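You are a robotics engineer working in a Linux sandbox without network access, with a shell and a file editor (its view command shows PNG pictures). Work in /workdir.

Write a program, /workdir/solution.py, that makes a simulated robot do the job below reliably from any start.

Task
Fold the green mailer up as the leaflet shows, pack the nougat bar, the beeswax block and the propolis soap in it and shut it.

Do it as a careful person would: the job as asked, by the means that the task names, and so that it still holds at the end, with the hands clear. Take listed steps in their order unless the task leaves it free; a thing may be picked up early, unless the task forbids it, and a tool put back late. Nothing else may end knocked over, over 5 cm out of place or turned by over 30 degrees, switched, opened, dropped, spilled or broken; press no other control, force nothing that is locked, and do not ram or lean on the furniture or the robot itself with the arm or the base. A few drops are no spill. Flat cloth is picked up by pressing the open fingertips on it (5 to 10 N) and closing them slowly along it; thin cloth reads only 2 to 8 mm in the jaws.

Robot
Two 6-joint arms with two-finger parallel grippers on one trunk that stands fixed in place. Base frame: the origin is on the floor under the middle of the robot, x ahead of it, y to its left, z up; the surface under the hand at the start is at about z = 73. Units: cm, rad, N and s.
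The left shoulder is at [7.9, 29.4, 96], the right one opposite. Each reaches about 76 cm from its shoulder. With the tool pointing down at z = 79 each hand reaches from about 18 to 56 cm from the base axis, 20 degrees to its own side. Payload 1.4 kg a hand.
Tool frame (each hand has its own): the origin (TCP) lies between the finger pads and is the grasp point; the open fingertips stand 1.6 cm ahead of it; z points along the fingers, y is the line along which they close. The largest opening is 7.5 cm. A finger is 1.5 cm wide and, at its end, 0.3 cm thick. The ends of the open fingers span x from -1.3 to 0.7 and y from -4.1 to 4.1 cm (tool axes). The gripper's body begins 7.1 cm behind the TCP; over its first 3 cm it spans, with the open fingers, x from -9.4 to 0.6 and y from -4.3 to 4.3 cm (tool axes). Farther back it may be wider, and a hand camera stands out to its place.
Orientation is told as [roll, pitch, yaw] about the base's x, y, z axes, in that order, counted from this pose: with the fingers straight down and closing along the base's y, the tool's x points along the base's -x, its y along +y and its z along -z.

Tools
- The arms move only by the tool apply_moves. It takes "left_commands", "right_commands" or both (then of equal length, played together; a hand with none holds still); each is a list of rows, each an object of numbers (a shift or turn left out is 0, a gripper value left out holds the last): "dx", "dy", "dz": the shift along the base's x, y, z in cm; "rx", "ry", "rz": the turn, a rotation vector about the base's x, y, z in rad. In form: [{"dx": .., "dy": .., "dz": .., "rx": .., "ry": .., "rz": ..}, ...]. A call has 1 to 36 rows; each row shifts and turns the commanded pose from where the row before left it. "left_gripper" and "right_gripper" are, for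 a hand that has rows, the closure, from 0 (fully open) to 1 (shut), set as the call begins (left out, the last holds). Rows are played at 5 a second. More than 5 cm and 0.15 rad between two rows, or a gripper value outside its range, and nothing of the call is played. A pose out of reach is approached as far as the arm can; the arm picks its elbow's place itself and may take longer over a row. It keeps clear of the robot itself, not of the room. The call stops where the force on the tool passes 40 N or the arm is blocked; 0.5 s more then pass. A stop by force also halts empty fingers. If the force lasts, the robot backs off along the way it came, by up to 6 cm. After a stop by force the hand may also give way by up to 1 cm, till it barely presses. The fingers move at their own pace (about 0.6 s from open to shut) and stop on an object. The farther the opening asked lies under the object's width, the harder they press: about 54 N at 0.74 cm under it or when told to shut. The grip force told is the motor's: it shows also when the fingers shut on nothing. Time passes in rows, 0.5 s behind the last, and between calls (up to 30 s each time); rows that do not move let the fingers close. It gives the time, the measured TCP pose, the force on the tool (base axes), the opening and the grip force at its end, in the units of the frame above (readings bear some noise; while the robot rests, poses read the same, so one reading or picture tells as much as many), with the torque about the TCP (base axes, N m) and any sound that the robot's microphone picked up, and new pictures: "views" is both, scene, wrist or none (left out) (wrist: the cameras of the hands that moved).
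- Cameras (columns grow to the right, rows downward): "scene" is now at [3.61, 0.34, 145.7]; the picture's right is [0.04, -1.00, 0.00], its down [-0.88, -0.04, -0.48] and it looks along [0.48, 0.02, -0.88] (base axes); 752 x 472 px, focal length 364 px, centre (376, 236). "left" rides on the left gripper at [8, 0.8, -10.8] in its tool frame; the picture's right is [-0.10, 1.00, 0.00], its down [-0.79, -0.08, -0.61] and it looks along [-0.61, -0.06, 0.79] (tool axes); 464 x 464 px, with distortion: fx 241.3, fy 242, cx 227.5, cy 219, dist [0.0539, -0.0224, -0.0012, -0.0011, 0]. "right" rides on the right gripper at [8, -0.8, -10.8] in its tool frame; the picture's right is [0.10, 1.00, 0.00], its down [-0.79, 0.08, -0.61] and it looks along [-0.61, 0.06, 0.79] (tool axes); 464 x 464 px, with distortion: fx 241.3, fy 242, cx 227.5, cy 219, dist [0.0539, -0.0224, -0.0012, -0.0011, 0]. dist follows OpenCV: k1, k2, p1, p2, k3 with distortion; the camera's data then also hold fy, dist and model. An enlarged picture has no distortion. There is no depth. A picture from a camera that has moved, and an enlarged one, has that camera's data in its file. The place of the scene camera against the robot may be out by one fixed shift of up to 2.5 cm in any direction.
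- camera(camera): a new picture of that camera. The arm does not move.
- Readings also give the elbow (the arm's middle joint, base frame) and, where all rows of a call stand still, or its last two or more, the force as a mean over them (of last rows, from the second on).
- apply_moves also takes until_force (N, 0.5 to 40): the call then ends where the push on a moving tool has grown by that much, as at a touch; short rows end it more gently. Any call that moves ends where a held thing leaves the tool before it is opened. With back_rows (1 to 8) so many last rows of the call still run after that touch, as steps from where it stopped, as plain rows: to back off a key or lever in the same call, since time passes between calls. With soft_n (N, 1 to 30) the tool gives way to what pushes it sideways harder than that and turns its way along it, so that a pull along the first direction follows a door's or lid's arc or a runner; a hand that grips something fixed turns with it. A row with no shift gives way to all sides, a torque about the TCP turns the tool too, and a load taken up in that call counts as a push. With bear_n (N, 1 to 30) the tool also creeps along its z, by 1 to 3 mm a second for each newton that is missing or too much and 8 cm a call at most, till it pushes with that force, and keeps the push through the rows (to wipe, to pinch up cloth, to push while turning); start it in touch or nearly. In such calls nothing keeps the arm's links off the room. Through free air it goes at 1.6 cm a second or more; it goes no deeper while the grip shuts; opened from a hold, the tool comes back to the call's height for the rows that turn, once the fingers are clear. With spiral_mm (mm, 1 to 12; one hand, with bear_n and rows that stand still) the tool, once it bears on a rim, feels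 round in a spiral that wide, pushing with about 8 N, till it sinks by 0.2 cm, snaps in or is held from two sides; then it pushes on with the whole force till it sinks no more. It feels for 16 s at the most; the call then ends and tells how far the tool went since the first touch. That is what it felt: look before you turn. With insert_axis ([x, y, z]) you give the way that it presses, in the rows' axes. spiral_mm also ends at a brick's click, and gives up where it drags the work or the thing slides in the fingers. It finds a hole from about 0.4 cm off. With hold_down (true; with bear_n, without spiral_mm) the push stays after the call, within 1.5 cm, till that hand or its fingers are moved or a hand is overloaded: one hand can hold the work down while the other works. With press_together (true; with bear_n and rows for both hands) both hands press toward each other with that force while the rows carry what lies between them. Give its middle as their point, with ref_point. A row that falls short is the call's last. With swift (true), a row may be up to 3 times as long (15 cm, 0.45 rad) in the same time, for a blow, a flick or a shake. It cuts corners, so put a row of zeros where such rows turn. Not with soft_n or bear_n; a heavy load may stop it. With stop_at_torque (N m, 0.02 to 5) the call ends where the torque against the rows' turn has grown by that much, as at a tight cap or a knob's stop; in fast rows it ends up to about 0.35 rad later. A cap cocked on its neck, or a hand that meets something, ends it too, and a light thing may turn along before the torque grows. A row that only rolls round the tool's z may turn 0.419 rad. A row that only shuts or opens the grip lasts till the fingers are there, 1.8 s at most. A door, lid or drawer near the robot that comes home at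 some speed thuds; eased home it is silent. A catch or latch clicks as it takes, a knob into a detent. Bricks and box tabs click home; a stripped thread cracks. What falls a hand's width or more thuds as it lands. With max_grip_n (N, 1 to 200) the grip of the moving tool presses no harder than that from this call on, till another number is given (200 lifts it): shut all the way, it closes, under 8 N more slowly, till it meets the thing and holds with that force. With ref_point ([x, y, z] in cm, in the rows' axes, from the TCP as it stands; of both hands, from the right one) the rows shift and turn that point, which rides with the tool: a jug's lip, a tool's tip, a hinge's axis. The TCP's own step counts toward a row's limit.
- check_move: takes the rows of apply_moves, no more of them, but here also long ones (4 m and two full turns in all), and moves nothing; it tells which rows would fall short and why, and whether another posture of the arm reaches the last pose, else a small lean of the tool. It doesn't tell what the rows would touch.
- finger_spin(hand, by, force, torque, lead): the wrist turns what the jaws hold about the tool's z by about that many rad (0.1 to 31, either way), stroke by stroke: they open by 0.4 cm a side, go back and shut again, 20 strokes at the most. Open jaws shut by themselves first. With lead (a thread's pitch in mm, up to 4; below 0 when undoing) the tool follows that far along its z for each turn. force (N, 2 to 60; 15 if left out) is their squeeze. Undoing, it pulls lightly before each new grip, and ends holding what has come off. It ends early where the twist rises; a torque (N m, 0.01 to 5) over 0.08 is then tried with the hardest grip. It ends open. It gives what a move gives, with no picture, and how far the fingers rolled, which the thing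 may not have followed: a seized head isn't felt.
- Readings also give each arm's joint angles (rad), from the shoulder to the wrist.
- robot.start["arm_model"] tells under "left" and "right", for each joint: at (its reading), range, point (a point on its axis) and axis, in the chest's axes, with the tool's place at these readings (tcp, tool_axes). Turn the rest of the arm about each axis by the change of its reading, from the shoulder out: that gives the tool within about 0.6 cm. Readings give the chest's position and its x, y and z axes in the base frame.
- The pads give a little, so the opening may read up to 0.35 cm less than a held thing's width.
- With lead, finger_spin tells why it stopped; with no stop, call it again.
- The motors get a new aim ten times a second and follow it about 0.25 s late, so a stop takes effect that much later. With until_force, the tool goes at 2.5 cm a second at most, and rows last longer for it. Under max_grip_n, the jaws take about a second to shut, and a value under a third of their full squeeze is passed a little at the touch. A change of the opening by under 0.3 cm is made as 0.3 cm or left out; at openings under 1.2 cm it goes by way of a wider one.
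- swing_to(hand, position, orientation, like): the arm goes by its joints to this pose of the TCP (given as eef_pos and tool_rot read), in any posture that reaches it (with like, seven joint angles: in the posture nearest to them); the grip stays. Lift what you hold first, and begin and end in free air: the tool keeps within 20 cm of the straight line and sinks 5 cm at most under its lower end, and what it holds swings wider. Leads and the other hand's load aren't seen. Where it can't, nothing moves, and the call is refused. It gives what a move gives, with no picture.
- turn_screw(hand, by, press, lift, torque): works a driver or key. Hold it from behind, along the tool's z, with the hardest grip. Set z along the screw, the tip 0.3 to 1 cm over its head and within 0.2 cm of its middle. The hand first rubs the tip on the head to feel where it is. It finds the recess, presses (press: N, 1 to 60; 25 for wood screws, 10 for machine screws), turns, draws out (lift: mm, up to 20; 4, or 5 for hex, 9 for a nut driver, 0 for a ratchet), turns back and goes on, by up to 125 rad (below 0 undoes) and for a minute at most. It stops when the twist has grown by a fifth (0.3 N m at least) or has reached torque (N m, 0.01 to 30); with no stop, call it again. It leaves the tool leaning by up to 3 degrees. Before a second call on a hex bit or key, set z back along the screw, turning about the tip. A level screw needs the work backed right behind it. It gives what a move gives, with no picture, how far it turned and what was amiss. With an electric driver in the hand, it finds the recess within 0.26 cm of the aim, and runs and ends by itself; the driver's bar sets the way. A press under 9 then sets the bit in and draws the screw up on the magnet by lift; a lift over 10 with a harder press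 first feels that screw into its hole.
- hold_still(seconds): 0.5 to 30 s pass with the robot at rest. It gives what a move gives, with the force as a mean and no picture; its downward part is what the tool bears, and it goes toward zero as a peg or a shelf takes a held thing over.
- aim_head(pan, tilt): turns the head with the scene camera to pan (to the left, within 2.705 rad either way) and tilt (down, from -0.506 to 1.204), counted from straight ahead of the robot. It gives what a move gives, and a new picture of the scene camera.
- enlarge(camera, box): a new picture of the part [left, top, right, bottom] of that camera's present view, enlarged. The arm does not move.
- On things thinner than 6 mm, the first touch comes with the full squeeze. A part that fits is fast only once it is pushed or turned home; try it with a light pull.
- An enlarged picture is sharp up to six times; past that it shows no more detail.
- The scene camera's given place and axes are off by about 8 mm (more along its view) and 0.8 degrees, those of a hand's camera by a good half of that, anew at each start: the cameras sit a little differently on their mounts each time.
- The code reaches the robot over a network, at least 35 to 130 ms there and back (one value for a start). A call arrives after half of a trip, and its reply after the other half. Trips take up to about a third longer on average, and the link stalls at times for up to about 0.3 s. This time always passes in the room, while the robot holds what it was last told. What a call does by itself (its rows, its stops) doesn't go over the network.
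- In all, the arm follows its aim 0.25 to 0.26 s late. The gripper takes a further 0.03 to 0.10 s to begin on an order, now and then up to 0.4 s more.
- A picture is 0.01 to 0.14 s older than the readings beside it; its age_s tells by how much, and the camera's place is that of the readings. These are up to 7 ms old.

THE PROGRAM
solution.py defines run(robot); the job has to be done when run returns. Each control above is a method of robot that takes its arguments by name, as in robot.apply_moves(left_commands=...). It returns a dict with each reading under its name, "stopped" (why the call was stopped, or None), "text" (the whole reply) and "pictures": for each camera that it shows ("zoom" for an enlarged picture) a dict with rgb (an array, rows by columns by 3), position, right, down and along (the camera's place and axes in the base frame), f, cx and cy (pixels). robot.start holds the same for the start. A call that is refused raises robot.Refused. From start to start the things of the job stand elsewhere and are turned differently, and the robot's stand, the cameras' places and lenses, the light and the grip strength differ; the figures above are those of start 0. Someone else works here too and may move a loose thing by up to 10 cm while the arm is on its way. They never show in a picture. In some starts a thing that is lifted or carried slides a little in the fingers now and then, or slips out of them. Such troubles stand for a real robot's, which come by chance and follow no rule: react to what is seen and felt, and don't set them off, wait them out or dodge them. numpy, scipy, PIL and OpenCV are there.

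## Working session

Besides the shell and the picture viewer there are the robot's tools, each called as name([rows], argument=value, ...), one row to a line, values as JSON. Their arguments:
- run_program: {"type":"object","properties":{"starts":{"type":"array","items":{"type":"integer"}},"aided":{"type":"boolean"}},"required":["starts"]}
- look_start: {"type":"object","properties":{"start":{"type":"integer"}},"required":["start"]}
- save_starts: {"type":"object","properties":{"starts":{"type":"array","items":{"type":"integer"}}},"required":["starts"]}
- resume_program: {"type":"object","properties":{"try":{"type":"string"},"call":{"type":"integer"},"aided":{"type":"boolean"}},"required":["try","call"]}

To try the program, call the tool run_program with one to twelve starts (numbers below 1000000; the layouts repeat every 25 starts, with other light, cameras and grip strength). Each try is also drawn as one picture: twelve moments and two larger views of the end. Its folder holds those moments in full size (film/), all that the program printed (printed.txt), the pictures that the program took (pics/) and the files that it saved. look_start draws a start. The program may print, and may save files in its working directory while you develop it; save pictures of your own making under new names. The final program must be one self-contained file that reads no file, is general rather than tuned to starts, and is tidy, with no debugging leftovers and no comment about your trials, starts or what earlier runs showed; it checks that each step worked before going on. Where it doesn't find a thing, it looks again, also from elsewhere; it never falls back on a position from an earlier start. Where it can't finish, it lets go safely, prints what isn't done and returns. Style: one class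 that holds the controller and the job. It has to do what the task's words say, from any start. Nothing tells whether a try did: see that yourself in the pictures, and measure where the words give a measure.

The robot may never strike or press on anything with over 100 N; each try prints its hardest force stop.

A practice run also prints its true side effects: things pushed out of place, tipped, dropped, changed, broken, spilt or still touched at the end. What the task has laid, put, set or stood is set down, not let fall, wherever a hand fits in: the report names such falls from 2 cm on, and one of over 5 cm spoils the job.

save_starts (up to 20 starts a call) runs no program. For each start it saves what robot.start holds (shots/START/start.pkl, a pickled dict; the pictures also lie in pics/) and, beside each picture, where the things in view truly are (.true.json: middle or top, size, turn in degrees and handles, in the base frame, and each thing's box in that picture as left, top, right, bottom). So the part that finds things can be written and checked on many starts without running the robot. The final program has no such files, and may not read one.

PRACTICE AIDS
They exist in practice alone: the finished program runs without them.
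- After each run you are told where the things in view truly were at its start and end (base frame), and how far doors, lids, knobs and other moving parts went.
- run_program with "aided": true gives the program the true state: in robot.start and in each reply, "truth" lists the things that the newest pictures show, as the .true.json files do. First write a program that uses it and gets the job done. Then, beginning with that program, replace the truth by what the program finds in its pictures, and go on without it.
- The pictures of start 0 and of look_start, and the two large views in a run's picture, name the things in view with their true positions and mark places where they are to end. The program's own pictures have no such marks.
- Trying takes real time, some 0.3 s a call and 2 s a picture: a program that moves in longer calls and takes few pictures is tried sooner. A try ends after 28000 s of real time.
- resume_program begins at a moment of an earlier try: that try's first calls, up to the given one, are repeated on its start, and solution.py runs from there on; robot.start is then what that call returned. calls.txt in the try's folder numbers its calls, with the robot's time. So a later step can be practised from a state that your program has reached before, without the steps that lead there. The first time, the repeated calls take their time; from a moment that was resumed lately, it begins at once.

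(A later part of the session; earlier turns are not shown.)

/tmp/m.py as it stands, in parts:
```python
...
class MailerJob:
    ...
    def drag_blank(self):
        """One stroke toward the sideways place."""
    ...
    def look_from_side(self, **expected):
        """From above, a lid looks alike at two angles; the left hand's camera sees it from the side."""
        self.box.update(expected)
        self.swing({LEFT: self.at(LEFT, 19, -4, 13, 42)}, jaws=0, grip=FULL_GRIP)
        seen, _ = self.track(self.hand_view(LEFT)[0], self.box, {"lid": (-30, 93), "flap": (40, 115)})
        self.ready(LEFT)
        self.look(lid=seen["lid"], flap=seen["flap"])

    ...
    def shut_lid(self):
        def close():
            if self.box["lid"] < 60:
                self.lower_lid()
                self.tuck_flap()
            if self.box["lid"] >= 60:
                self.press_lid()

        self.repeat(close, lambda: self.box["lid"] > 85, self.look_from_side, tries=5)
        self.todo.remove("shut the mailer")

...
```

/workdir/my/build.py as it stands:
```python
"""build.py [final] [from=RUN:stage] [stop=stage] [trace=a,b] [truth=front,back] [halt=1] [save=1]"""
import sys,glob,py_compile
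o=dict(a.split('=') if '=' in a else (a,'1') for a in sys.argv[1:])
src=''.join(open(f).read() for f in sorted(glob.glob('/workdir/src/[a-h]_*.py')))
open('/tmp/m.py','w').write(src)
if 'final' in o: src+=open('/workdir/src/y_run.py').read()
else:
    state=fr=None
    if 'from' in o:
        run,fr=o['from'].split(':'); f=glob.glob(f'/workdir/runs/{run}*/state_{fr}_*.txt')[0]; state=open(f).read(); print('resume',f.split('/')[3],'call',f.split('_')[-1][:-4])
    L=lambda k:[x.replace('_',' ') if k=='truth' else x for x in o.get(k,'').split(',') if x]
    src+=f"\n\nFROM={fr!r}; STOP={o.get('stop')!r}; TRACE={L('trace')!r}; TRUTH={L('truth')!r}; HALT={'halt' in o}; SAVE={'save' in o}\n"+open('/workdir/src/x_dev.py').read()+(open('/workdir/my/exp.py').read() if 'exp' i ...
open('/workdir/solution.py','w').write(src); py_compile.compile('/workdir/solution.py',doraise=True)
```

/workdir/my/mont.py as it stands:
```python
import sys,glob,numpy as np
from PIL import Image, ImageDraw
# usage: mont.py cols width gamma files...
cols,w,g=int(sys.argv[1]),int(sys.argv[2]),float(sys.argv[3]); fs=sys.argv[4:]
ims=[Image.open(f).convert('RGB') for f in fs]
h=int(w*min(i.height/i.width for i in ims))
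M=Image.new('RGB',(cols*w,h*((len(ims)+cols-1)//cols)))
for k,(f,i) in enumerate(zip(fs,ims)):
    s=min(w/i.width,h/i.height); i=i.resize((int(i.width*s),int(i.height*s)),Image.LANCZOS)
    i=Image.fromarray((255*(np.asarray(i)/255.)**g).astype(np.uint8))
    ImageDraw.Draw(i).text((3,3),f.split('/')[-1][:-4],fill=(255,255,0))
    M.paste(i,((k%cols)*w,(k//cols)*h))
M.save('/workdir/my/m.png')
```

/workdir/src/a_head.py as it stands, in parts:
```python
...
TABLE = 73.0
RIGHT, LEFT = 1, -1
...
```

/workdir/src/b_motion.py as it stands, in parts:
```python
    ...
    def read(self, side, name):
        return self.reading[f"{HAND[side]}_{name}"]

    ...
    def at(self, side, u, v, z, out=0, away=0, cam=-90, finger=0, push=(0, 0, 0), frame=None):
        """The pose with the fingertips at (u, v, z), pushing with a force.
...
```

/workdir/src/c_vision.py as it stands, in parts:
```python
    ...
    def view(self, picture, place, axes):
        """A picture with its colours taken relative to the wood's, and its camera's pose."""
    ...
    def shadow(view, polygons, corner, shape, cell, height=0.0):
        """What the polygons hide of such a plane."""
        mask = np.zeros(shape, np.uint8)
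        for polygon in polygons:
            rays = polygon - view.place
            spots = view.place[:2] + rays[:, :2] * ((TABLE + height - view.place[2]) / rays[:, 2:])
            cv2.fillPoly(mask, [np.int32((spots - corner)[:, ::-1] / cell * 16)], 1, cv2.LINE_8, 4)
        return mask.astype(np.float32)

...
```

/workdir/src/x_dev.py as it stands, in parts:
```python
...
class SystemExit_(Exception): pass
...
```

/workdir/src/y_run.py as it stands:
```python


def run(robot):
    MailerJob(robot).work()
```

```bash
cd /workdir; cut -c1-200 runs/095*/log.txt | head -40; ls runs/095*/pics | grep left.png
```

```text
== shut_lid call 416 t 0
 L419 lower_lid:1539 [39.4,0.6,-91.2] 0.85 d[0.7,-0.6,-0.2] Rt(90/81) Ri(90/98)
 L423 lower_lid:1545 [39.4,0.6,-91.2] 0.96 d[0.7,-0.7,-1.2] Rt(90/81)
  425 tuck_flap:1563 r[1.4,-1.9,12.8] e[-0.1,-0.0,-0.0] F[3,-4,-1] w6.2 L=44 T=73
  427 tuck_flap:1566 r[1.4,-1.9,9.2] e[-0.1,-0.0,-0.1] F[2,-3,2] w6.2 L=47 T=75
  429 tuck_flap:1567 l[13.0,6.8,8.1] e[-0.0,-0.2,0.1] F[-1,-6,1] w5.6 L=47 T=75
  431 tuck_flap:1568 l[-0.5,6.4,4.0] e[0.0,-0.2,0.0] F[0,2,0] w0.0 L=47 T=75
  433 tuck_flap:1569 r[1.5,-1.9,9.2] e[-0.1,-0.0,-0.1] F[2,-2,2] w6.2 l[-0.5,5.3,3.9] e[-0.0,0.1,-0.1] F[0,6,-1] w0.0 L=47 T=75
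  435 tuck_flap:1575 r[1.6,-1.9,8.1] e[0.1,0.1,-0.2] F[-1,-2,3] w5.2 l[-0.5,5.3,3.9] e[-0.0,0.0,-0.1] F[0,0,1] w0.0 L=51 T=88
  437 tuck_flap:1575 r[1.6,-1.7,7.7] e[0.1,0.1,-0.2] F[1,-5,3] w4.4 l[-0.6,5.2,4.0] e[-0.1,-0.0,-0.0] F[0,3,0] w0.0 L=55 T=102
  439 tuck_flap:1575 r[1.6,-1.3,7.5] e[0.1,0.3,-0.1] F[-3,-1,2] w3.6 l[-0.6,5.2,3.9] e[-0.1,-0.1,-0.0] F[1,2,0] w0.0 L=55 T=120
  441 tuck_flap:1575 r[1.6,-1.4,7.1] e[0.1,0.4,0.3] F[0,-4,8] w3.6 l[-0.5,5.2,4.0] e[-0.0,-0.0,-0.0] F[0,-1,1] w0.0 L=58 T=121
  443 tuck_flap:1575 r[1.6,-1.8,6.3] e[0.1,0.2,0.1] F[2,-4,8] w3.6 l[-0.5,5.3,3.9] e[-0.1,0.0,-0.1] F[0,1,0] w0.0 L=67 T=119
  445 tuck_flap:1575 r[1.6,-2.0,5.9] e[0.1,0.2,0.1] F[1,-4,6] w3.6 l[-0.5,5.3,3.9] e[0.0,0.0,-0.1] F[1,1,0] w0.0 L=73 T=117
  447 tuck_flap:1575 r[1.5,-2.3,5.5] e[0.0,0.3,0.2] F[3,-5,11] w3.7 l[-0.5,5.3,3.9] e[0.0,0.1,-0.1] F[0,-2,1] w0.0 L=77 T=113
  449 tuck_flap:1577 r[1.4,-3.1,7.9] e[-0.1,0.1,-0.1] F[-3,3,0] w6.0 l[-0.5,6.5,3.9] e[-0.0,-0.1,-0.1] F[1,-4,2] w0.0 L=78 T=99
  451 tuck_flap:1579 r[1.8,-3.6,11.9] e[-0.2,0.1,-0.1] F[0,0,-2] w6.0 l[14.0,6.9,7.8] e[-0.0,-0.1,-0.1] F[0,2,-1] w0.0 L=78 T=99
  453 tuck_flap:1580 r[14.9,-1.9,14.1] e[-0.1,0.1,0.1] F[-1,-1,0] w6.0 l[19.9,2.0,12.0] e[-0.1,0.0,-0.0] F[1,3,-2] w0.0 L=78
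 L457 look_from_side:1512 [39.4,0.6,-90.6] 0.98 d[0.7,-0.7,-0.6] T(85/99) Rt(90/81) Ri(90/98)
  side d[0.7,-0.7,-0.6] L=78/78 T=85/99 Rt(90/81) Ri(90/98)
 L466 look_from_side:1512 [39.4,0.6,-90.6] 0.98 d[0.7,-0.7,-0.6] Rt(90/81) Ri(90/98)
  side d[0.7,-0.7,-0.6] L=85/91 Rt(90/81) Ri(90/98)
END 466 612.5 1
L=91 Lfe=89 Lo=89 Lt=87 Li=92 Lw=89 Rfe=89 Ro=90 Rt=81 Ri=98 Rw=89
510_left.png
519_left.png
```

```bash
cd /workdir; python my/mont.py 2 700 1 runs/095*/pics/{510_left,519_left}.png
```

```text
(no output)
```

View /workdir/my/m.png

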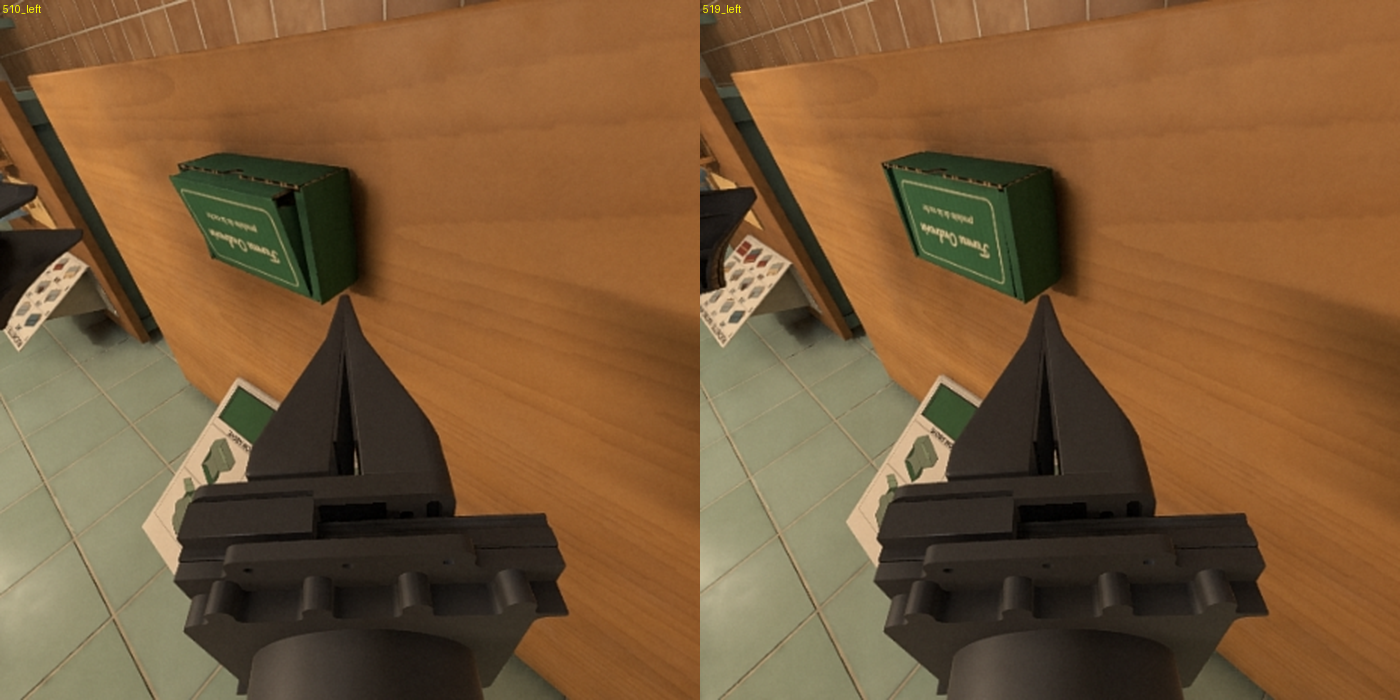

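```bash
cd /workdir; cat > my/ed.py <<'EOF'
def sub(p,old,new,cnt=1):
    s=open(p).read(); assert old in s,(p,old[:60]); open(p,'w').write(s.replace(old,new,cnt))
def between(p,a,b,new):
    s=open(p).read(); i=s.index(a); j=s.index(b,i) if b else len(s); open(p,'w').write(s[:i]+new+s[j:])
A,B,C,D,E,F,X=[f'/workdir/src/{n}.py' for n in ('a_head','b_motion','c_vision','d_goods','e_fold','f_shut','x_dev')]
EOF
python - <<'EOF'
exec(open('my/ed.py').read())
sub(C,"((TABLE + height - view.place[2]) / rays[:, 2:])","((TABLE + height - view.place[2]) / np.minimum(rays[:, 2:], -0.5))")
sub(F,"self.at(LEFT, 19, -4, 13, 42)","self.at(LEFT, 19, -4, 10, 50)")
sub(F,'self.box["lid"] > 85','self.box["lid"] > 83')
EOF
cat > my/sum.py <<'EOF'
"""sum.py RUN... : only the unusual lines of the logs"""
import sys,glob,re
for r in sys.argv[1:]:
  for d in sorted(glob.glob(f'/workdir/runs/{r}*')):
    L=open(d+'/log.txt').read().split('\n'); print('##',d[14:],' '.join(f"{l.split()[1][:6]}@{l.split()[3]}" for l in L if l.startswith('==')))
    o=[]
    for i,l in enumerate(L):
        if any(k in l for k in ('STOP','LET GO','WIDTH','Error','END','limit')) or (i>0 and L[i-1].startswith('END')): o.append(re.sub(r"\(1 is at the shoulder\)|Failure|row \d+ \(|None ",'',l)[:170])
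    print('\n'.join(o if len(o)<14 else o[:8]+['...%d'%len(o)]+o[-5:]))
EOF
python my/build.py
```

```text
(no output)
```

run_program(starts=[100,103,105,107,118,124], aided=true)

```text
start 100: the program ran to its end; ended at 199 s after 161 calls; force stops 0; side effects: none; picture: runs/096_start100/film.png
truly, at the start (base frame, cm): green mailer middle [33.2, 1.4, 73.1], turned -114.0 degrees; nougat bar middle [45.2, 22.1, 73.8], turned -7.0 degrees; green mailer inside top [33.6, 1.3, 73.3], turned -114.0 degrees; beeswax block middle [60.1, 24.6, 73.8], turned -47.0 degrees; propolis soap middle [29.1, -28.7, 73.9], turned -76.0 degrees; green mailer left front ear middle [30.9, 13.3, 73.1], turned to -0.0 degrees (shut 90.0, open 0.0); green mailer left outer wall middle [37.5, 11.3, 73.1], turned to -0.0 degrees (shut 90.0, open 0.0); green mailer left wall top middle [38.6, 13.8, 73.1], turned to -0.0 degrees (shut 90.0, open 0.0); green mailer right wall top middle [27.8, -10.9, 73.1], turned to -0.0 degrees (shut 90.0, open 0.0); green mailer right outer wall middle [28.9, -8.4, 73.1], turned to -0.0 degrees (shut 90.0, open 0.0); green mailer left inner wall middle [39.7, 16.2, 73.1], turned to 0.0 degrees (shut 90.0, open 0.0); green mailer front wall middle [26.8, 4.3, 73.1], turned to 0.0 degrees (shut 90.0, open 0.0); green mailer right inner wall middle [26.7, -13.3, 73.1], turned to 0.0 degrees (shut 90.0, open 0.0); green mailer right front ear middle [22.9, -4.9, 73.1], turned to -0.0 degrees (shut 90.0, open 0.0); green mailer right back ear middle [35.5, -10.5, 73.1], turned to 0.0 degrees (shut 90.0, open 0.0); green mailer left back ear middle [43.5, 7.8, 73.1], turned to 0.0 degrees (shut 90.0, open 0.0)
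truly, at the end (base frame, cm): green mailer middle [37.1, -0.5, 73.2], turned -163.0 degrees; nougat bar middle [27.8, 36.0, 73.8], turned -15.0 degrees; green mailer inside top [37.2, -0.9, 73.3], turned -163.0 degrees; beeswax block middle [39.7, 36.4, 73.8], turned -15.0 degrees; propolis soap middle [39.9, -37.0, 73.9], turned -165.0 degrees; green mailer tuck flap middle [42.9, -20.2, 73.2], turned to -0.0 degrees (shut 90.0, open 0.0); green mailer right lid wing middle [32.6, -16.5, 73.2], turned to 0.1 degrees (shut 90.0, open 0.0); green mailer lid middle [41.1, -13.9, 73.2], turned to 0.0 degrees (shut 90.0, open 0.0); green mailer right back ear middle [29.5, -10.0, 73.2], turned to 0.2 degrees (shut 90.0, open 0.0); green mailer left front ear middle [44.7, 8.9, 73.2], turned to 0.0 degrees (shut 90.0, open 0.0); green mailer back wall middle [39.1, -7.3, 73.1], turned to -0.0 degrees (shut 90.0, open 0.0); green mailer front wall middle [35.1, 6.2, 73.2], turned to -0.0 degrees (shut 90.0, open 0.0); green mailer left lid wing middle [49.6, -11.4, 73.2], turned to 0.1 degrees (shut 90.0, open 0.0); green mailer right outer wall middle [26.8, -3.6, 73.2], turned to 0.1 degrees (shut 90.0, open 0.0); green mailer left back ear middle [48.6, -4.3, 73.2], turned to 0.3 degrees (shut 90.0, open 0.0); green mailer right front ear middle [25.6, 3.2, 73.2], turned to 0.0 degrees (shut 90.0, open 0.0)
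truly, parts that move: green mailer left front ear turns from 90 (shut) to 0 (open) degrees: -0 at the start, -0 to -0 on the way, 0 at the end; green mailer left outer wall turns from 90 (shut) to 0 (open) degrees: -0 at the start, -0 to 0.2 on the way, 0.1 at the end; green mailer left wall top turns from 90 (shut) to 0 (open) degrees: -0 at the start, -0 to -0 on the way, -0 at the end; green mailer right wall top turns from 90 (shut) to 0 (open) degrees: -0 at the start, -0 to -0 on the way, 0 at the end; green mailer right outer wall turns from 90 (shut) to 0 (open) degrees: -0 at the start, -0 to 0.1 on the way, 0.1 at the end; green mailer left inner wall turns from 90 (shut) to 0 (open) degrees: 0 at the start, 0 to 0 on the way, -0 at the end; green mailer front wall turns from 90 (shut) to 0 (open) degrees: 0 at the start, 0 to 0.1 on the way, -0 at the end; green mailer right inner wall turns from 90 (shut) to 0 (open) degrees: 0 at the start, 0 to 0 on the way, 0 at the end
stopped: a step did not work after several tries; not done: fold the mailer, pack the nougat bar, pack the beeswax block, pack the propolis soap, shut the mailer

start 103: the program ran to its end; ended at 206 s after 159 calls; force stops 0; side effects: none; picture: runs/096_start103/film.png
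truly, at the start (base frame, cm): green mailer middle [38.0, -0.6, 73.1], turned -79.0 degrees; nougat bar middle [59.1, 16.4, 73.8], turned 119.0 degrees; green mailer inside top [38.3, -0.6, 73.3], turned -79.0 degrees; beeswax block middle [46.9, 19.9, 73.8], turned -128.0 degrees; propolis soap middle [57.5, -19.3, 73.9], turned 123.0 degrees; green mailer left inner wall middle [34.8, 15.2, 73.1], turned to 0.0 degrees (shut 90.0, open 0.0); green mailer left wall top middle [35.3, 12.6, 73.1], turned to -0.0 degrees (shut 90.0, open 0.0); green mailer left outer wall middle [35.8, 9.9, 73.1], turned to -0.0 degrees (shut 90.0, open 0.0); green mailer left back ear middle [42.8, 10.5, 73.1], turned to 0.0 degrees (shut 90.0, open 0.0); green mailer left front ear middle [29.2, 7.8, 73.1], turned to -0.0 degrees (shut 90.0, open 0.0); green mailer left lid wing middle [49.9, 10.8, 73.1], turned to 0.0 degrees (shut 90.0, open 0.0); green mailer front wall middle [31.1, -2.0, 73.1], turned to 0.0 degrees (shut 90.0, open 0.0); green mailer right front ear middle [33.1, -11.8, 73.1], turned to -0.0 degrees (shut 90.0, open 0.0); green mailer back wall middle [44.9, 0.8, 73.1], turned to -0.0 degrees (shut 90.0, open 0.0); green mailer right outer wall middle [40.1, -11.2, 73.1], turned to -0.0 degrees (shut 90.0, open 0.0); green mailer lid middle [51.6, 2.1, 73.1], turned to -0.0 degrees (shut 90.0, open 0.0)
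truly, at the end (base frame, cm): green mailer middle [36.7, -0.6, 73.1], turned -38.0 degrees; nougat bar middle [40.2, 48.6, 73.8], turned 165.0 degrees; green mailer inside top [37.0, -0.3, 73.3], turned -38.0 degrees; beeswax block middle [40.5, 36.6, 73.8], turned 165.0 degrees; propolis soap middle [40.2, -36.9, 73.9], turned -165.0 degrees; green mailer left lid wing middle [38.3, 15.9, 73.2], turned to 0.1 degrees (shut 90.0, open 0.0); green mailer right front ear middle [40.4, -12.2, 73.2], turned to 0.0 degrees (shut 90.0, open 0.0); green mailer tuck flap middle [49.3, 15.5, 73.2], turned to -0.0 degrees (shut 90.0, open 0.0); green mailer left back ear middle [33.1, 10.9, 73.2], turned to 0.1 degrees (shut 90.0, open 0.0); green mailer lid middle [45.3, 10.4, 73.2], turned to 0.0 degrees (shut 90.0, open 0.0); green mailer right inner wall middle [49.5, -10.5, 73.2], turned to -0.0 degrees (shut 90.0, open 0.0); green mailer right wall top middle [47.4, -8.9, 73.2], turned to 0.0 degrees (shut 90.0, open 0.0); green mailer front wall middle [32.4, -6.2, 73.2], turned to 0.1 degrees (shut 90.0, open 0.0); green mailer right outer wall middle [45.2, -7.2, 73.2], turned to 0.1 degrees (shut 90.0, open 0.0); green mailer back wall middle [41.1, 4.9, 73.1], turned to -0.0 degrees (shut 90.0, open 0.0); green mailer left inner wall middle [24.0, 9.3, 73.2], turned to -0.0 degrees (shut 90.0, open 0.0)
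truly, parts that move: green mailer left inner wall turns from 90 (shut) to 0 (open) degrees: 0 at the start, 0 to 0 on the way, -0 at the end; green mailer left wall top turns from 90 (shut) to 0 (open) degrees: -0 at the start, -0 to -0 on the way, 0 at the end; green mailer left outer wall turns from 90 (shut) to 0 (open) degrees: -0 at the start, -0 to 0.2 on the way, 0.1 at the end; green mailer left back ear turns from 90 (shut) to 0 (open) degrees: 0 at the start, 0 to 0.1 on the way, 0.1 at the end; green mailer left front ear turns from 90 (shut) to 0 (open) degrees: -0 at the start, -0 to -0 on the way, 0 at the end; green mailer left lid wing turns from 90 (shut) to 0 (open) degrees: 0 at the start, 0 to 0.1 on the way, 0.1 at the end; green mailer front wall turns from 90 (shut) to 0 (open) degrees: 0 at the start, 0 to 0.1 on the way, 0.1 at the end; green mailer right front ear turns from 90 (shut) to 0 (open) degrees: -0 at the start, -0 to -0 on the way, 0 at the end
stopped: a step did not work after several tries; not done: fold the mailer, pack the nougat bar, pack the beeswax block, pack the propolis soap, shut the mailer

start 105: the program ran to its end; ended at 466 s after 405 calls; force stops 1, the hardest at 44 N; side effects: none; picture: runs/096_start105/film.png
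truly, at the start (base frame, cm): green mailer middle [28.6, 1.9, 73.1], turned -35.0 degrees; nougat bar middle [24.1, 32.1, 73.8], turned 110.0 degrees; green mailer inside top [28.8, 2.2, 73.3], turned -35.0 degrees; beeswax block middle [38.4, 32.1, 73.8], turned 17.0 degrees; propolis soap middle [19.1, -16.4, 73.9], turned 0.0 degrees; green mailer front wall middle [24.5, -3.8, 73.1], turned to 0.0 degrees (shut 90.0, open 0.0); green mailer right front ear middle [32.7, -9.5, 73.1], turned to -0.0 degrees (shut 90.0, open 0.0); green mailer back wall middle [32.6, 7.7, 73.1], turned to -0.0 degrees (shut 90.0, open 0.0); green mailer right outer wall middle [37.4, -4.3, 73.1], turned to -0.0 degrees (shut 90.0, open 0.0); green mailer left front ear middle [16.4, 2.0, 73.1], turned to -0.0 degrees (shut 90.0, open 0.0); green mailer left outer wall middle [19.8, 8.1, 73.1], turned to -0.0 degrees (shut 90.0, open 0.0); green mailer right wall top middle [39.6, -5.8, 73.1], turned to -0.0 degrees (shut 90.0, open 0.0); green mailer right back ear middle [40.7, 1.8, 73.1], turned to 0.0 degrees (shut 90.0, open 0.0); green mailer left wall top middle [17.5, 9.7, 73.1], turned to -0.0 degrees (shut 90.0, open 0.0); green mailer left back ear middle [24.4, 13.3, 73.1], turned to 0.0 degrees (shut 90.0, open 0.0); green mailer right inner wall middle [41.8, -7.3, 73.1], turned to 0.0 degrees (shut 90.0, open 0.0)
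truly, at the end (base frame, cm): green mailer middle [28.6, 1.9, 73.1], turned -35.0 degrees; nougat bar middle [29.4, 36.5, 73.8], turned 165.0 degrees; green mailer inside top [28.8, 2.2, 73.3], turned -35.0 degrees; beeswax block middle [40.7, 36.7, 73.8], turned -15.0 degrees; propolis soap middle [19.1, -16.4, 73.9], turned 0.0 degrees; green mailer tuck flap middle [40.3, 18.7, 73.1], turned to -0.0 degrees (shut 90.0, open 0.0); green mailer left lid wing middle [29.3, 18.5, 73.1], turned to 0.0 degrees (shut 90.0, open 0.0); green mailer lid middle [36.6, 13.3, 73.1], turned to -0.0 degrees (shut 90.0, open 0.0); green mailer right front ear middle [32.7, -9.5, 73.1], turned to -0.0 degrees (shut 90.0, open 0.0); green mailer right lid wing middle [43.9, 8.3, 73.1], turned to 0.0 degrees (shut 90.0, open 0.0); green mailer left back ear middle [24.4, 13.3, 73.1], turned to 0.0 degrees (shut 90.0, open 0.0); green mailer back wall middle [32.6, 7.7, 73.1], turned to -0.0 degrees (shut 90.0, open 0.0); green mailer right inner wall middle [41.8, -7.3, 73.1], turned to 0.0 degrees (shut 90.0, open 0.0); green mailer right wall top middle [39.6, -5.8, 73.1], turned to -0.0 degrees (shut 90.0, open 0.0); green mailer right outer wall middle [37.4, -4.3, 73.1], turned to -0.0 degrees (shut 90.0, open 0.0); green mailer right back ear middle [40.7, 1.8, 73.1], turned to 0.0 degrees (shut 90.0, open 0.0)
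truly, parts that move: green mailer front wall turns from 90 (shut) to 0 (open) degrees: 0 at the start, 0 to 0 on the way, 0 at the end; green mailer right front ear turns from 90 (shut) to 0 (open) degrees: -0 at the start, -0 to -0 on the way, -0 at the end; green mailer back wall turns from 90 (shut) to 0 (open) degrees: -0 at the start, -0 to -0 on the way, -0 at the end; green mailer right outer wall turns from 90 (shut) to 0 (open) degrees: -0 at the start, -0 to -0 on the way, -0 at the end; green mailer left front ear turns from 90 (shut) to 0 (open) degrees: -0 at the start, -0 to -0 on the way, -0 at the end; green mailer left outer wall turns from 90 (shut) to 0 (open) degrees: -0 at the start, -0 to -0 on the way, -0 at the end; green mailer right wall top turns from 90 (shut) to 0 (open) degrees: -0 at the start, -0 to -0 on the way, -0 at the end; green mailer right back ear turns from 90 (shut) to 0 (open) degrees: 0 at the start, 0 to 0 on the way, 0 at the end
trying again: a hand did not get where it should
trying again: a move was stopped (stopped in row 3 (left hand): the force on the tool passed its limit at 44 N (the readings are from after the stop); the commanded pose is now the measured one)
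trying again: the propolis soap is not where it was seen
trying again: the propolis soap is not to be seen
trying again: the propolis soap is not where it was seen
trying again: the propolis soap is not where it was seen
trying again: the propolis soap is not where it was seen
stopped: a step did not work after several tries; not done: fold the mailer, pack the nougat bar, pack the beeswax block, pack the propolis soap, shut the mailer

start 107: the program ran to its end; ended at 182 s after 151 calls; force stops 0; side effects: none; picture: runs/096_start107/film.png
truly, at the start (base frame, cm): green mailer middle [55.6, 11.7, 73.1], turned 114.0 degrees; nougat bar middle [50.1, 41.1, 73.8], turned 12.0 degrees; green mailer inside top [55.2, 11.6, 73.3], turned 114.0 degrees; beeswax block middle [39.9, 31.5, 73.8], turned 146.0 degrees; propolis soap middle [44.3, -8.9, 73.9], turned -162.0 degrees; green mailer tuck flap middle [36.8, 3.5, 73.1], turned to -0.0 degrees (shut 90.0, open 0.0); green mailer lid middle [42.8, 6.1, 73.1], turned to -0.0 degrees (shut 90.0, open 0.0); green mailer left lid wing middle [46.3, -2.0, 73.1], turned to 0.0 degrees (shut 90.0, open 0.0); green mailer right lid wing middle [39.2, 14.3, 73.1], turned to 0.0 degrees (shut 90.0, open 0.0); green mailer back wall middle [49.1, 8.9, 73.1], turned to -0.0 degrees (shut 90.0, open 0.0); green mailer right back ear middle [45.3, 18.1, 73.1], turned to 0.0 degrees (shut 90.0, open 0.0); green mailer right inner wall middle [49.1, 26.5, 73.1], turned to 0.0 degrees (shut 90.0, open 0.0); green mailer left back ear middle [53.3, -0.2, 73.1], turned to 0.0 degrees (shut 90.0, open 0.0); green mailer right wall top middle [50.2, 24.1, 73.1], turned to -0.0 degrees (shut 90.0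, open 0.0); green mailer right outer wall middle [51.3, 21.6, 73.1], turned to -0.0 degrees (shut 90.0, open 0.0); green mailer left outer wall middle [59.9, 1.9, 73.1], turned to -0.0 degrees (shut 90.0, open 0.0)
truly, at the end (base frame, cm): green mailer middle [41.1, 0.2, 73.2], turned 174.0 degrees; nougat bar middle [50.1, 41.1, 73.8], turned 12.0 degrees; green mailer inside top [41.0, -0.2, 73.3], turned 174.0 degrees; beeswax block middle [38.8, 36.8, 73.8], turned 166.0 degrees; propolis soap middle [39.9, -36.1, 73.9], turned -164.0 degrees; green mailer tuck flap middle [38.9, -20.2, 73.2], turned to 0.1 degrees (shut 90.0, open 0.0); green mailer lid middle [39.6, -13.7, 73.2], turned to 0.0 degrees (shut 90.0, open 0.0); green mailer right lid wing middle [30.8, -12.8, 73.2], turned to 0.1 degrees (shut 90.0, open 0.0); green mailer left lid wing middle [48.4, -14.7, 73.2], turned to 0.1 degrees (shut 90.0, open 0.0); green mailer right front ear middle [31.9, 8.1, 73.2], turned to 0.0 degrees (shut 90.0, open 0.0); green mailer back wall middle [40.3, -6.9, 73.2], turned to -0.0 degrees (shut 90.0, open 0.0); green mailer front wall middle [41.8, 7.2, 73.2], turned to -0.0 degrees (shut 90.0, open 0.0); green mailer right back ear middle [30.4, -5.6, 73.2], turned to 0.2 degrees (shut 90.0, open 0.0); green mailer left back ear middle [50.3, -7.7, 73.2], turned to 0.1 degrees (shut 90.0, open 0.0); green mailer left front ear middle [51.7, 6.0, 73.2], turned to 0.0 degrees (shut 90.0, open 0.0); green mailer right outer wall middle [30.4, 1.3, 73.2], turned to 0.1 degrees (shut 90.0, open 0.0)
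truly, parts that move: green mailer tuck flap turns from 90 (shut) to 0 (open) degrees: -0 at the start, -0 to 0.1 on the way, 0.1 at the end; green mailer lid turns from 90 (shut) to 0 (open) degrees: -0 at the start, -0 to -0 on the way, 0 at the end; green mailer left lid wing turns from 90 (shut) to 0 (open) degrees: 0 at the start, 0 to 0.1 on the way, 0.1 at the end; green mailer right lid wing turns from 90 (shut) to 0 (open) degrees: 0 at the start, 0 to 0.1 on the way, 0.1 at the end; green mailer back wall turns from 90 (shut) to 0 (open) degrees: -0 at the start, -0 to -0 on the way, -0 at the end; green mailer right back ear turns from 90 (shut) to 0 (open) degrees: 0 at the start, 0 to 0.2 on the way, 0.2 at the end; green mailer right inner wall turns from 90 (shut) to 0 (open) degrees: 0 at the start, 0 to 0 on the way, -0 at the end; green mailer left back ear turns from 90 (shut) to 0 (open) degrees: 0 at the start, 0 to 0.1 on the way, 0.1 at the end
stopped: a step did not work after several tries; not done: fold the mailer, pack the nougat bar, pack the beeswax block, pack the propolis soap, shut the mailer

start 118: the program ran to its end; ended at 468 s after 314 calls; force stops 0; side effects: none; picture: runs/096_start118/film.png
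truly, at the start (base frame, cm): green mailer middle [47.8, -5.4, 73.1], turned 9.0 degrees; nougat bar middle [63.6, 17.9, 73.8], turned -167.0 degrees; green mailer inside top [47.7, -5.0, 73.3], turned 9.0 degrees; beeswax block middle [50.0, 23.9, 73.8], turned -156.0 degrees; propolis soap middle [42.7, -33.5, 73.9], turned 118.0 degrees; green mailer left front ear middle [38.9, -13.7, 73.1], turned to -0.0 degrees (shut 90.0, open 0.0); green mailer left wall top middle [34.4, -7.4, 73.1], turned to -0.0 degrees (shut 90.0, open 0.0); green mailer left outer wall middle [37.1, -7.0, 73.1], turned to -0.0 degrees (shut 90.0, open 0.0); green mailer left inner wall middle [31.8, -7.8, 73.1], turned to 0.0 degrees (shut 90.0, open 0.0); green mailer front wall middle [48.8, -12.4, 73.1], turned to 0.0 degrees (shut 90.0, open 0.0); green mailer left back ear middle [36.9, -0.1, 73.1], turned to 0.0 degrees (shut 90.0, open 0.0); green mailer back wall middle [46.7, 1.6, 73.1], turned to -0.0 degrees (shut 90.0, open 0.0); green mailer left lid wing middle [36.9, 7.1, 73.1], turned to 0.0 degrees (shut 90.0, open 0.0); green mailer right front ear middle [58.6, -10.8, 73.1], turned to -0.0 degrees (shut 90.0, open 0.0); green mailer right outer wall middle [58.4, -3.8, 73.1], turned to -0.0 degrees (shut 90.0, open 0.0); green mailer lid middle [45.7, 8.4, 73.1], turned to -0.0 degrees (shut 90.0, open 0.0)
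truly, at the end (base frame, cm): green mailer middle [39.4, -0.6, 73.1], turned -87.0 degrees; nougat bar middle [40.1, 47.8, 73.8], turned 165.0 degrees; green mailer inside top [39.8, -0.6, 73.3], turned -87.0 degrees; beeswax block middle [40.0, 36.0, 73.8], turned 164.0 degrees; propolis soap middle [38.7, -37.5, 73.9], turned -166.0 degrees; green mailer left inner wall middle [38.6, 14.8, 76.4], turned to 1.3 degrees (shut 90.0, open 0.0); green mailer right inner wall middle [40.1, -15.3, 77.2], turned to -0.8 degrees (shut 90.0, open 0.0); green mailer left wall top middle [38.7, 12.4, 75.3], turned to 1.2 degrees (shut 90.0, open 0.0); green mailer right wall top middle [40.0, -13.7, 75.1], turned to 31.1 degrees (shut 90.0, open 0.0); green mailer left outer wall middle [38.8, 9.9, 74.1], turned to 24.0 degrees (shut 90.0, open 0.0); green mailer right outer wall middle [39.9, -11.2, 74.0], turned to 20.8 degrees (shut 90.0, open 0.0); green mailer right front ear middle [36.2, -9.5, 75.9], turned to 70.1 degrees (shut 90.0, open 0.0); green mailer left lid wing middle [48.2, 8.7, 81.2], turned to 0.2 degrees (shut 90.0, open 0.0); green mailer left front ear middle [35.3, 7.8, 75.9], turned to 71.6 degrees (shut 90.0, open 0.0); green mailer left back ear middle [42.7, 8.3, 75.9], turned to 66.5 degrees (shut 90.0, open 0.0); green mailer right back ear middle [43.9, -9.6, 75.8], turned to 51.3 degrees (shut 90.0, open 0.0)
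truly, parts that move: green mailer left front ear turns from 90 (shut) to 0 (open) degrees: -0 at the start, -9.3 to 141.6 on the way, 71.6 at the end; green mailer left wall top turns from 90 (shut) to 0 (open) degrees: -0 at the start, -0 to 8.5 on the way, 1.2 at the end; green mailer left outer wall turns from 90 (shut) to 0 (open) degrees: -0 at the start, -0 to 86.4 on the way, 24 at the end; green mailer left inner wall turns from 90 (shut) to 0 (open) degrees: 0 at the start, 0 to 7.3 on the way, 1.3 at the end; green mailer front wall turns from 90 (shut) to 0 (open) degrees: 0 at the start, -0.1 to 139.9 on the way, 71.6 at the end; green mailer left back ear turns from 90 (shut) to 0 (open) degrees: 0 at the start, -11.4 to 132.9 on the way, 66.5 at the end; green mailer back wall turns from 90 (shut) to 0 (open) degrees: -0 at the start, -0 to 139.4 on the way, 67.7 at the end; green mailer left lid wing turns from 90 (shut) to 0 (open) degrees: 0 at the start, 0 to 0.2 on the way, 0.2 at the end
trying again: a move was stopped (stopped in row 2 (right hand): the held thing left the tool; the commanded pose is now the measured one)
stopped: the right side wall did not click; not done: fold the mailer, pack the nougat bar, pack the beeswax block, pack the propolis soap, shut the mailer

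start 124: the program ran to its end; ended at 219 s after 181 calls; force stops 0; side effects: none; picture: runs/096_start124/film.png
truly, at the start (base frame, cm): green mailer middle [33.4, -1.7, 73.1], turned -111.0 degrees; nougat bar middle [32.3, 23.6, 73.8], turned -120.0 degrees; green mailer inside top [33.7, -1.9, 73.3], turned -111.0 degrees; beeswax block middle [20.9, 15.3, 73.8], turned -113.0 degrees; propolis soap middle [30.1, -31.7, 73.9], turned -99.0 degrees; green mailer right outer wall middle [29.5, -11.7, 73.1], turned to -0.0 degrees (shut 90.0, open 0.0); green mailer right wall top middle [28.5, -14.3, 73.1], turned to -0.0 degrees (shut 90.0, open 0.0); green mailer right back ear middle [36.2, -13.5, 73.1], turned to 0.0 degrees (shut 90.0, open 0.0); green mailer right inner wall middle [27.6, -16.8, 73.1], turned to 0.0 degrees (shut 90.0, open 0.0); green mailer right front ear middle [23.3, -8.5, 73.1], turned to -0.0 degrees (shut 90.0, open 0.0); green mailer back wall middle [39.9, -4.2, 73.1], turned to -0.0 degrees (shut 90.0, open 0.0); green mailer right lid wing middle [43.2, -15.0, 73.1], turned to 0.0 degrees (shut 90.0, open 0.0); green mailer front wall middle [26.8, 0.8, 73.1], turned to 0.0 degrees (shut 90.0, open 0.0); green mailer left front ear middle [30.5, 10.1, 73.1], turned to -0.0 degrees (shut 90.0, open 0.0); green mailer lid middle [46.4, -6.7, 73.1], turned to -0.0 degrees (shut 90.0, open 0.0); green mailer left wall top middle [38.2, 10.9, 73.1], turned to -0.0 degrees (shut 90.0, open 0.0)
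truly, at the end (base frame, cm): green mailer middle [37.8, 0.2, 73.2], turned -170.0 degrees; nougat bar middle [40.0, 37.1, 73.8], turned 165.0 degrees; green mailer inside top [37.9, -0.2, 73.3], turned -170.0 degrees; beeswax block middle [28.3, 37.0, 73.8], turned 165.0 degrees; propolis soap middle [40.0, -36.6, 73.9], turned -165.0 degrees; green mailer tuck flap middle [41.3, -20.0, 73.2], turned to -0.0 degrees (shut 90.0, open 0.0); green mailer right lid wing middle [31.4, -15.1, 73.2], turned to 0.1 degrees (shut 90.0, open 0.0); green mailer lid middle [40.2, -13.6, 73.2], turned to 0.0 degrees (shut 90.0, open 0.0); green mailer left lid wing middle [48.9, -12.1, 73.2], turned to 0.1 degrees (shut 90.0, open 0.0); green mailer back wall middle [39.0, -6.8, 73.1], turned to -0.0 degrees (shut 90.0, open 0.0); green mailer right back ear middle [29.2, -8.3, 73.2], turned to 0.1 degrees (shut 90.0, open 0.0); green mailer front wall middle [36.6, 7.1, 73.2], turned to -0.0 degrees (shut 90.0, open 0.0); green mailer left front ear middle [46.5, 8.7, 73.2], turned to 0.1 degrees (shut 90.0, open 0.0); green mailer right front ear middle [26.8, 5.3, 73.2], turned to 0.0 degrees (shut 90.0, open 0.0); green mailer left back ear middle [48.8, -4.9, 73.2], turned to 0.2 degrees (shut 90.0, open 0.0); green mailer right outer wall middle [27.2, -1.6, 73.2], turned to 0.1 degrees (shut 90.0, open 0.0)
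truly, parts that move: green mailer right outer wall turns from 90 (shut) to 0 (open) degrees: -0 at the start, -0 to 0.1 on the way, 0.1 at the end; green mailer right wall top turns from 90 (shut) to 0 (open) degrees: -0 at the start, -0 to -0 on the way, -0 at the end; green mailer right back ear turns from 90 (shut) to 0 (open) degrees: 0 at the start, 0 to 0.1 on the way, 0.1 at the end; green mailer right inner wall turns from 90 (shut) to 0 (open) degrees: 0 at the start, 0 to 0 on the way, -0 at the end; green mailer right front ear turns from 90 (shut) to 0 (open) degrees: -0 at the start, -0 to -0 on the way, 0 at the end; green mailer back wall turns from 90 (shut) to 0 (open) degrees: -0 at the start, -0 to -0 on the way, -0 at the end; green mailer right lid wing turns from 90 (shut) to 0 (open) degrees: 0 at the start, 0 to 0.1 on the way, 0.1 at the end; green mailer front wall turns from 90 (shut) to 0 (open) degrees: 0 at the start, 0 to 0.1 on the way, -0 at the end
trying again: a move was stopped (stopped in row 2 (left hand): the held thing left the tool; the commanded pose is now the measured one)
stopped: a step did not work after several tries; not done: fold the mailer, pack the nougat bar, pack the beeswax block, pack the propolis soap, shut the mailer
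```

```bash
cd /workdir; python my/sum.py 096
```

```text
## 096_start100 survey@0 clear_@25 lay_si@66
  STOP 60 park:960 ["row 10: the arm would meet the robot's body; short by 0.7 cm and 0.0 rad)"]
  STOP 61 park:960 ["row 2: the arm would meet the robot's body; short by 0.4 cm and 0.0 rad)"]
  STOP 62 park:961 ["row 1: the arm would meet the robot's body; short by 0.7 cm and 0.0 rad)"]
  STOP 63 park:961 ["row 1: the arm would meet the robot's body; short by 0.8 cm and 0.0 rad)"]
 LET GO 154 ('a step did not work after several tries')
END 160 198.8 5
F=-0 B=-0 L=0 T=-0 Lfe=0 Lbe=0 Lw=0 Rfe=0 Rbe=0 Ro=0 Rw=0
## 096_start103 survey@0 clear_@25 lay_si@64
 LET GO 152 ('a step did not work after several tries')
END 158 205.8 5
F=0 B=-0 L=0 T=-0 Lbe=0 Li=-0 Lw=0 Rfe=0 Ro=0 Rt=0 Ri=-0
## 096_start105 survey@0 clear_@25
  STOP 53 park:960 ["row 10: the arm would meet the robot's body; short by 0.5 cm and 0.07 rad)"]
  STOP 55 park:961 ["row 1: the arm would meet the robot's body; short by 0.6 cm and 0.0 rad)"]
  STOP 56 park:961 ["row 1: the arm would meet the robot's body; short by 0.6 cm and 0.017 rad)"]
 LET GO 56 ('a hand did not get where it should')
  STOP 72 take:890 stopped in left hand): the force on the tool passed its limit at 44 N (the readings are from after the stop); the commanded pose is now the measured on
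 LET GO 72 ('a move was stopped (stopped in left hand): the force on the tool passed its limit at 44 N (the readings are from after the stop); the commanded pose is now t
 LET GO 156 ('the propolis soap is not where it was seen')
 LET GO 192 ('the propolis soap is not to be seen')
...14
 LET GO 326 ('the propolis soap is not where it was seen')
 LET GO 386 ('the propolis soap is not where it was seen')
 LET GO 398 ('a step did not work after several tries')
END 404 465.6 5
B=-0 L=-0 T=-0 Lbe=0 Lw=0 Rfe=-0 Rbe=0 Ro=-0 Rt=-0 Ri=0 Rw=0
## 096_start107 survey@0 clear_@25 lay_si@54
 LET GO 144 ('a step did not work after several tries')
END 150 181.8 5
F=-0 B=-0 L=0 T=0 Lfe=0 Lbe=0 Lw=0 Rfe=0 Rbe=0 Ro=0 Rw=0
## 096_start118 survey@0 clear_@25 lay_si@81 recali@103 fold_e@122 face_f@170 fold_e@188 lock_s@249
  STOP 35 take:895 stopped in right hand): the held thing left the tool; the commanded pose is now the measured one []
 LET GO 35 ('a move was stopped (stopped in right hand): the held thing left the tool; the commanded pose is now the measured one)')
 LET GO 307 ('the right side wall did not click')
END 313 467.5 5
Lfe=72 Lbe=66 Lo=24 Lt=1 Li=1 Lw=0 Rfe=70 Rbe=51 Ro=21 Rt=31 Ri=-1
## 096_start124 survey@0 clear_@25 lay_si@86
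  STOP 47 take:895 stopped in left hand): the held thing left the tool; the commanded pose is now the measured one []
 LET GO 47 ('a move was stopped (stopped in left hand): the held thing left the tool; the commanded pose is now the measured one)')
  STOP 77 take:889 ["row 1: the arm would meet the robot's body; short by 1.8 cm and 0.0 rad)"]
 LET GO 174 ('a step did not work after several tries')
END 180 218.8 5
F=-0 B=-0 L=0 T=-0 Lfe=0 Lbe=0 Lw=0 Rfe=0 Rbe=0 Ro=0 Rw=0
```

```bash
cd /workdir; for s in 100 103 107 124; do echo "# $s"; grep -E "cal|drag_blank" runs/096_start$s/log.txt | awk 'NR==1||NR%2==0' | cut -c1-130 | head -8; done; python my/mont.py 4 340 1 runs/096_start103/film/*0[5-8]*.png 2>&1 | tail -1; ls runs/096_start103/film
```

```text
# 100
== survey call 0 t 0
 L4 calibrate:795 [34.8,4.2,-113.9] 0.92 d[1.6,2.8,0.1]
 cal 13 1.0s [-0.1,0.3,-0.5,0.9,-0.4,-2.9] [-0.2,-0.4,-0.1,-0.3,0.8,-2.7] touch []
== lay_sideways call 66 t 83.8
 L77 drag_blank:1048 [36.9,0.2,-133.1] 0.99 d[0.2,0.5,-0.1]
 L88 drag_blank:1048 [37.0,0.1,-143.7] 0.99 d[0.2,0.4,0.3]
 L99 drag_blank:1048 [37.0,0.1,-149.9] 0.99 d[0.2,0.5,0.1]
 L110 drag_blank:1048 [37.0,0.0,-157.5] 0.99 d[0.2,0.4,0.5]
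# 103
== survey call 0 t 0
 L4 calibrate:795 [40.1,0.0,-78.2] 0.93 d[2.1,0.6,0.8]
 cal 13 0.8s [0.5,-0.4,0.3,1.2,0.7,-4.6] [-0.3,-0.1,-0.3,2.9,0.3,-0.4] touch []
== lay_sideways call 64 t 86.0
 L75 drag_blank:1048 [37.5,-0.2,-72.0] 0.99 d[-0.5,0.3,0.0]
 L86 drag_blank:1048 [37.6,-0.2,-64.8] 0.99 d[-0.5,0.2,0.2]
 L97 drag_blank:1048 [37.5,-0.2,-59.0] 0.99 d[-0.5,0.2,-0.0]
 L108 drag_blank:1048 [37.2,-0.2,-54.9] 0.99 d[-0.5,0.2,0.1]
# 107
== survey call 0 t 0
 L4 calibrate:795 [57.8,12.2,113.0] 0.99 d[2.2,0.5,-1.0]
 cal 13 0.9s [-1.5,-0.2,0.7,1.3,-0.3,-0.1] [1.3,-0.5,-0.5,-2.2,2.5,2.2] touch []
== lay_sideways call 54 t 64.4
 L67 drag_blank:1048 [43.5,1.4,140.5] 0.99 d[0.6,-0.3,-0.5]
 L78 drag_blank:1048 [42.7,0.1,162.4] 0.99 d[0.6,-0.4,-0.6]
 L89 drag_blank:1048 [42.2,-0.1,169.8] 0.99 d[0.6,-0.3,-1.2]
 L100 drag_blank:1048 [42.2,-0.1,170.7] 0.99 d[0.6,-0.4,-1.3]
# 124
== survey call 0 t 0
 L4 calibrate:795 [34.2,-0.9,-110.0] 0.98 d[0.8,0.8,1.0]
 cal 13 0.8s [-0.2,-0.9,1.0,2.0,0.1,-0.9] [0.2,-0.2,-0.0,-2.5,0.6,3.0] touch []
== lay_sideways call 86 t 105.6
 L97 drag_blank:1048 [37.1,-0.9,-129.8] 0.99 d[0.1,-0.3,0.2]
 L108 drag_blank:1048 [37.4,-0.3,-138.9] 0.99 d[0.2,-0.2,0.1]
 L119 drag_blank:1048 [37.4,-0.1,-159.6] 0.99 d[0.1,-0.2,0.4]
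 L130 drag_blank:1048 [37.7,-0.2,-164.6] 0.99 d[0.1,-0.3,0.4]
00_0s.png
01_10s.png
02_26s.png
03_33s.png
04_50s.png
05_69s.png
06_86s.png
07_105s.png
08_126s.png
09_159s.png
10_189s.png
11_206s.png
```

```bash
cd /workdir; cat > my/exp.py <<'EOF'
class Dev(Dev):
    def lay_sideways(s,slack=1):
        s.drag_blank(); raise SystemExit_()
EOF
python my/build.py from=096_start103:lay_sideways trace=drag_blank exp
```

```text
resume 096_start103 call 64
```

resume_program(try="096_start103", call=64, aided=true)

```text
start 103: the program ran to its end; ended at 100 s after 12 calls; force stops 0; side effects: none; picture: runs/097_start103/film.png
truly, at the start (base frame, cm): green mailer middle [38.0, -0.6, 73.1], turned -79.0 degrees; nougat bar middle [59.1, 16.4, 73.8], turned 119.0 degrees; green mailer inside top [38.3, -0.6, 73.3], turned -79.0 degrees; beeswax block middle [46.9, 19.9, 73.8], turned -128.0 degrees; propolis soap middle [57.5, -19.3, 73.9], turned 123.0 degrees; green mailer left inner wall middle [34.8, 15.2, 73.1], turned to 0.0 degrees (shut 90.0, open 0.0); green mailer left wall top middle [35.3, 12.6, 73.1], turned to -0.0 degrees (shut 90.0, open 0.0); green mailer left outer wall middle [35.8, 9.9, 73.1], turned to -0.0 degrees (shut 90.0, open 0.0); green mailer left back ear middle [42.8, 10.5, 73.1], turned to 0.0 degrees (shut 90.0, open 0.0); green mailer left front ear middle [29.2, 7.8, 73.1], turned to -0.0 degrees (shut 90.0, open 0.0); green mailer left lid wing middle [49.9, 10.8, 73.1], turned to 0.0 degrees (shut 90.0, open 0.0); green mailer front wall middle [31.1, -2.0, 73.1], turned to 0.0 degrees (shut 90.0, open 0.0); green mailer right front ear middle [33.1, -11.8, 73.1], turned to -0.0 degrees (shut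 90.0, open 0.0); green mailer back wall middle [44.9, 0.8, 73.1], turned to -0.0 degrees (shut 90.0, open 0.0); green mailer right outer wall middle [40.1, -11.2, 73.1], turned to -0.0 degrees (shut 90.0, open 0.0); green mailer lid middle [51.6, 2.1, 73.1], turned to -0.0 degrees (shut 90.0, open 0.0)
truly, at the end (base frame, cm): green mailer middle [38.0, -0.4, 73.2], turned -73.0 degrees; nougat bar middle [40.2, 48.6, 73.8], turned 165.0 degrees; green mailer inside top [38.4, -0.3, 73.3], turned -73.0 degrees; beeswax block middle [40.5, 36.6, 73.8], turned 165.0 degrees; propolis soap middle [40.2, -36.9, 73.9], turned -165.0 degrees; green mailer right inner wall middle [42.8, -15.8, 73.2], turned to -0.0 degrees (shut 90.0, open 0.0); green mailer left inner wall middle [33.2, 15.0, 73.2], turned to -0.0 degrees (shut 90.0, open 0.0); green mailer right wall top middle [42.1, -13.3, 73.2], turned to -0.0 degrees (shut 90.0, open 0.0); green mailer left wall top middle [34.0, 12.4, 73.2], turned to 0.0 degrees (shut 90.0, open 0.0); green mailer right front ear middle [34.4, -12.0, 73.2], turned to 0.0 degrees (shut 90.0, open 0.0); green mailer left back ear middle [41.7, 11.1, 73.2], turned to 0.1 degrees (shut 90.0, open 0.0); green mailer right outer wall middle [41.2, -10.7, 73.2], turned to 0.0 degrees (shut 90.0, open 0.0); green mailer left outer wall middle [34.8, 9.8, 73.2], turned to 0.1 degrees (shut 90.0, open 0.0); green mailer left lid wing middle [48.8, 12.2, 73.2], turned to 0.0 degrees (shut 90.0, open 0.0); green mailer right back ear middle [47.6, -7.9, 73.2], turned to 0.0 degrees (shut 90.0, open 0.0); green mailer left front ear middle [28.5, 7.0, 73.2], turned to 0.0 degrees (shut 90.0, open 0.0)
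truly, parts that move: green mailer left inner wall turns from 90 (shut) to 0 (open) degrees: 0 at the start, 0 to 0 on the way, -0 at the end; green mailer left wall top turns from 90 (shut) to 0 (open) degrees: -0 at the start, -0 to -0 on the way, 0 at the end; green mailer left outer wall turns from 90 (shut) to 0 (open) degrees: -0 at the start, -0 to 0.1 on the way, 0.1 at the end; green mailer left back ear turns from 90 (shut) to 0 (open) degrees: 0 at the start, 0 to 0.1 on the way, 0.1 at the end; green mailer left front ear turns from 90 (shut) to 0 (open) degrees: -0 at the start, -0 to -0 on the way, 0 at the end; green mailer left lid wing turns from 90 (shut) to 0 (open) degrees: 0 at the start, 0 to 0 on the way, 0 at the end; green mailer front wall turns from 90 (shut) to 0 (open) degrees: 0 at the start, 0 to 0 on the way, 0 at the end; green mailer right front ear turns from 90 (shut) to 0 (open) degrees: -0 at the start, -0 to -0 on the way, 0 at the end
```

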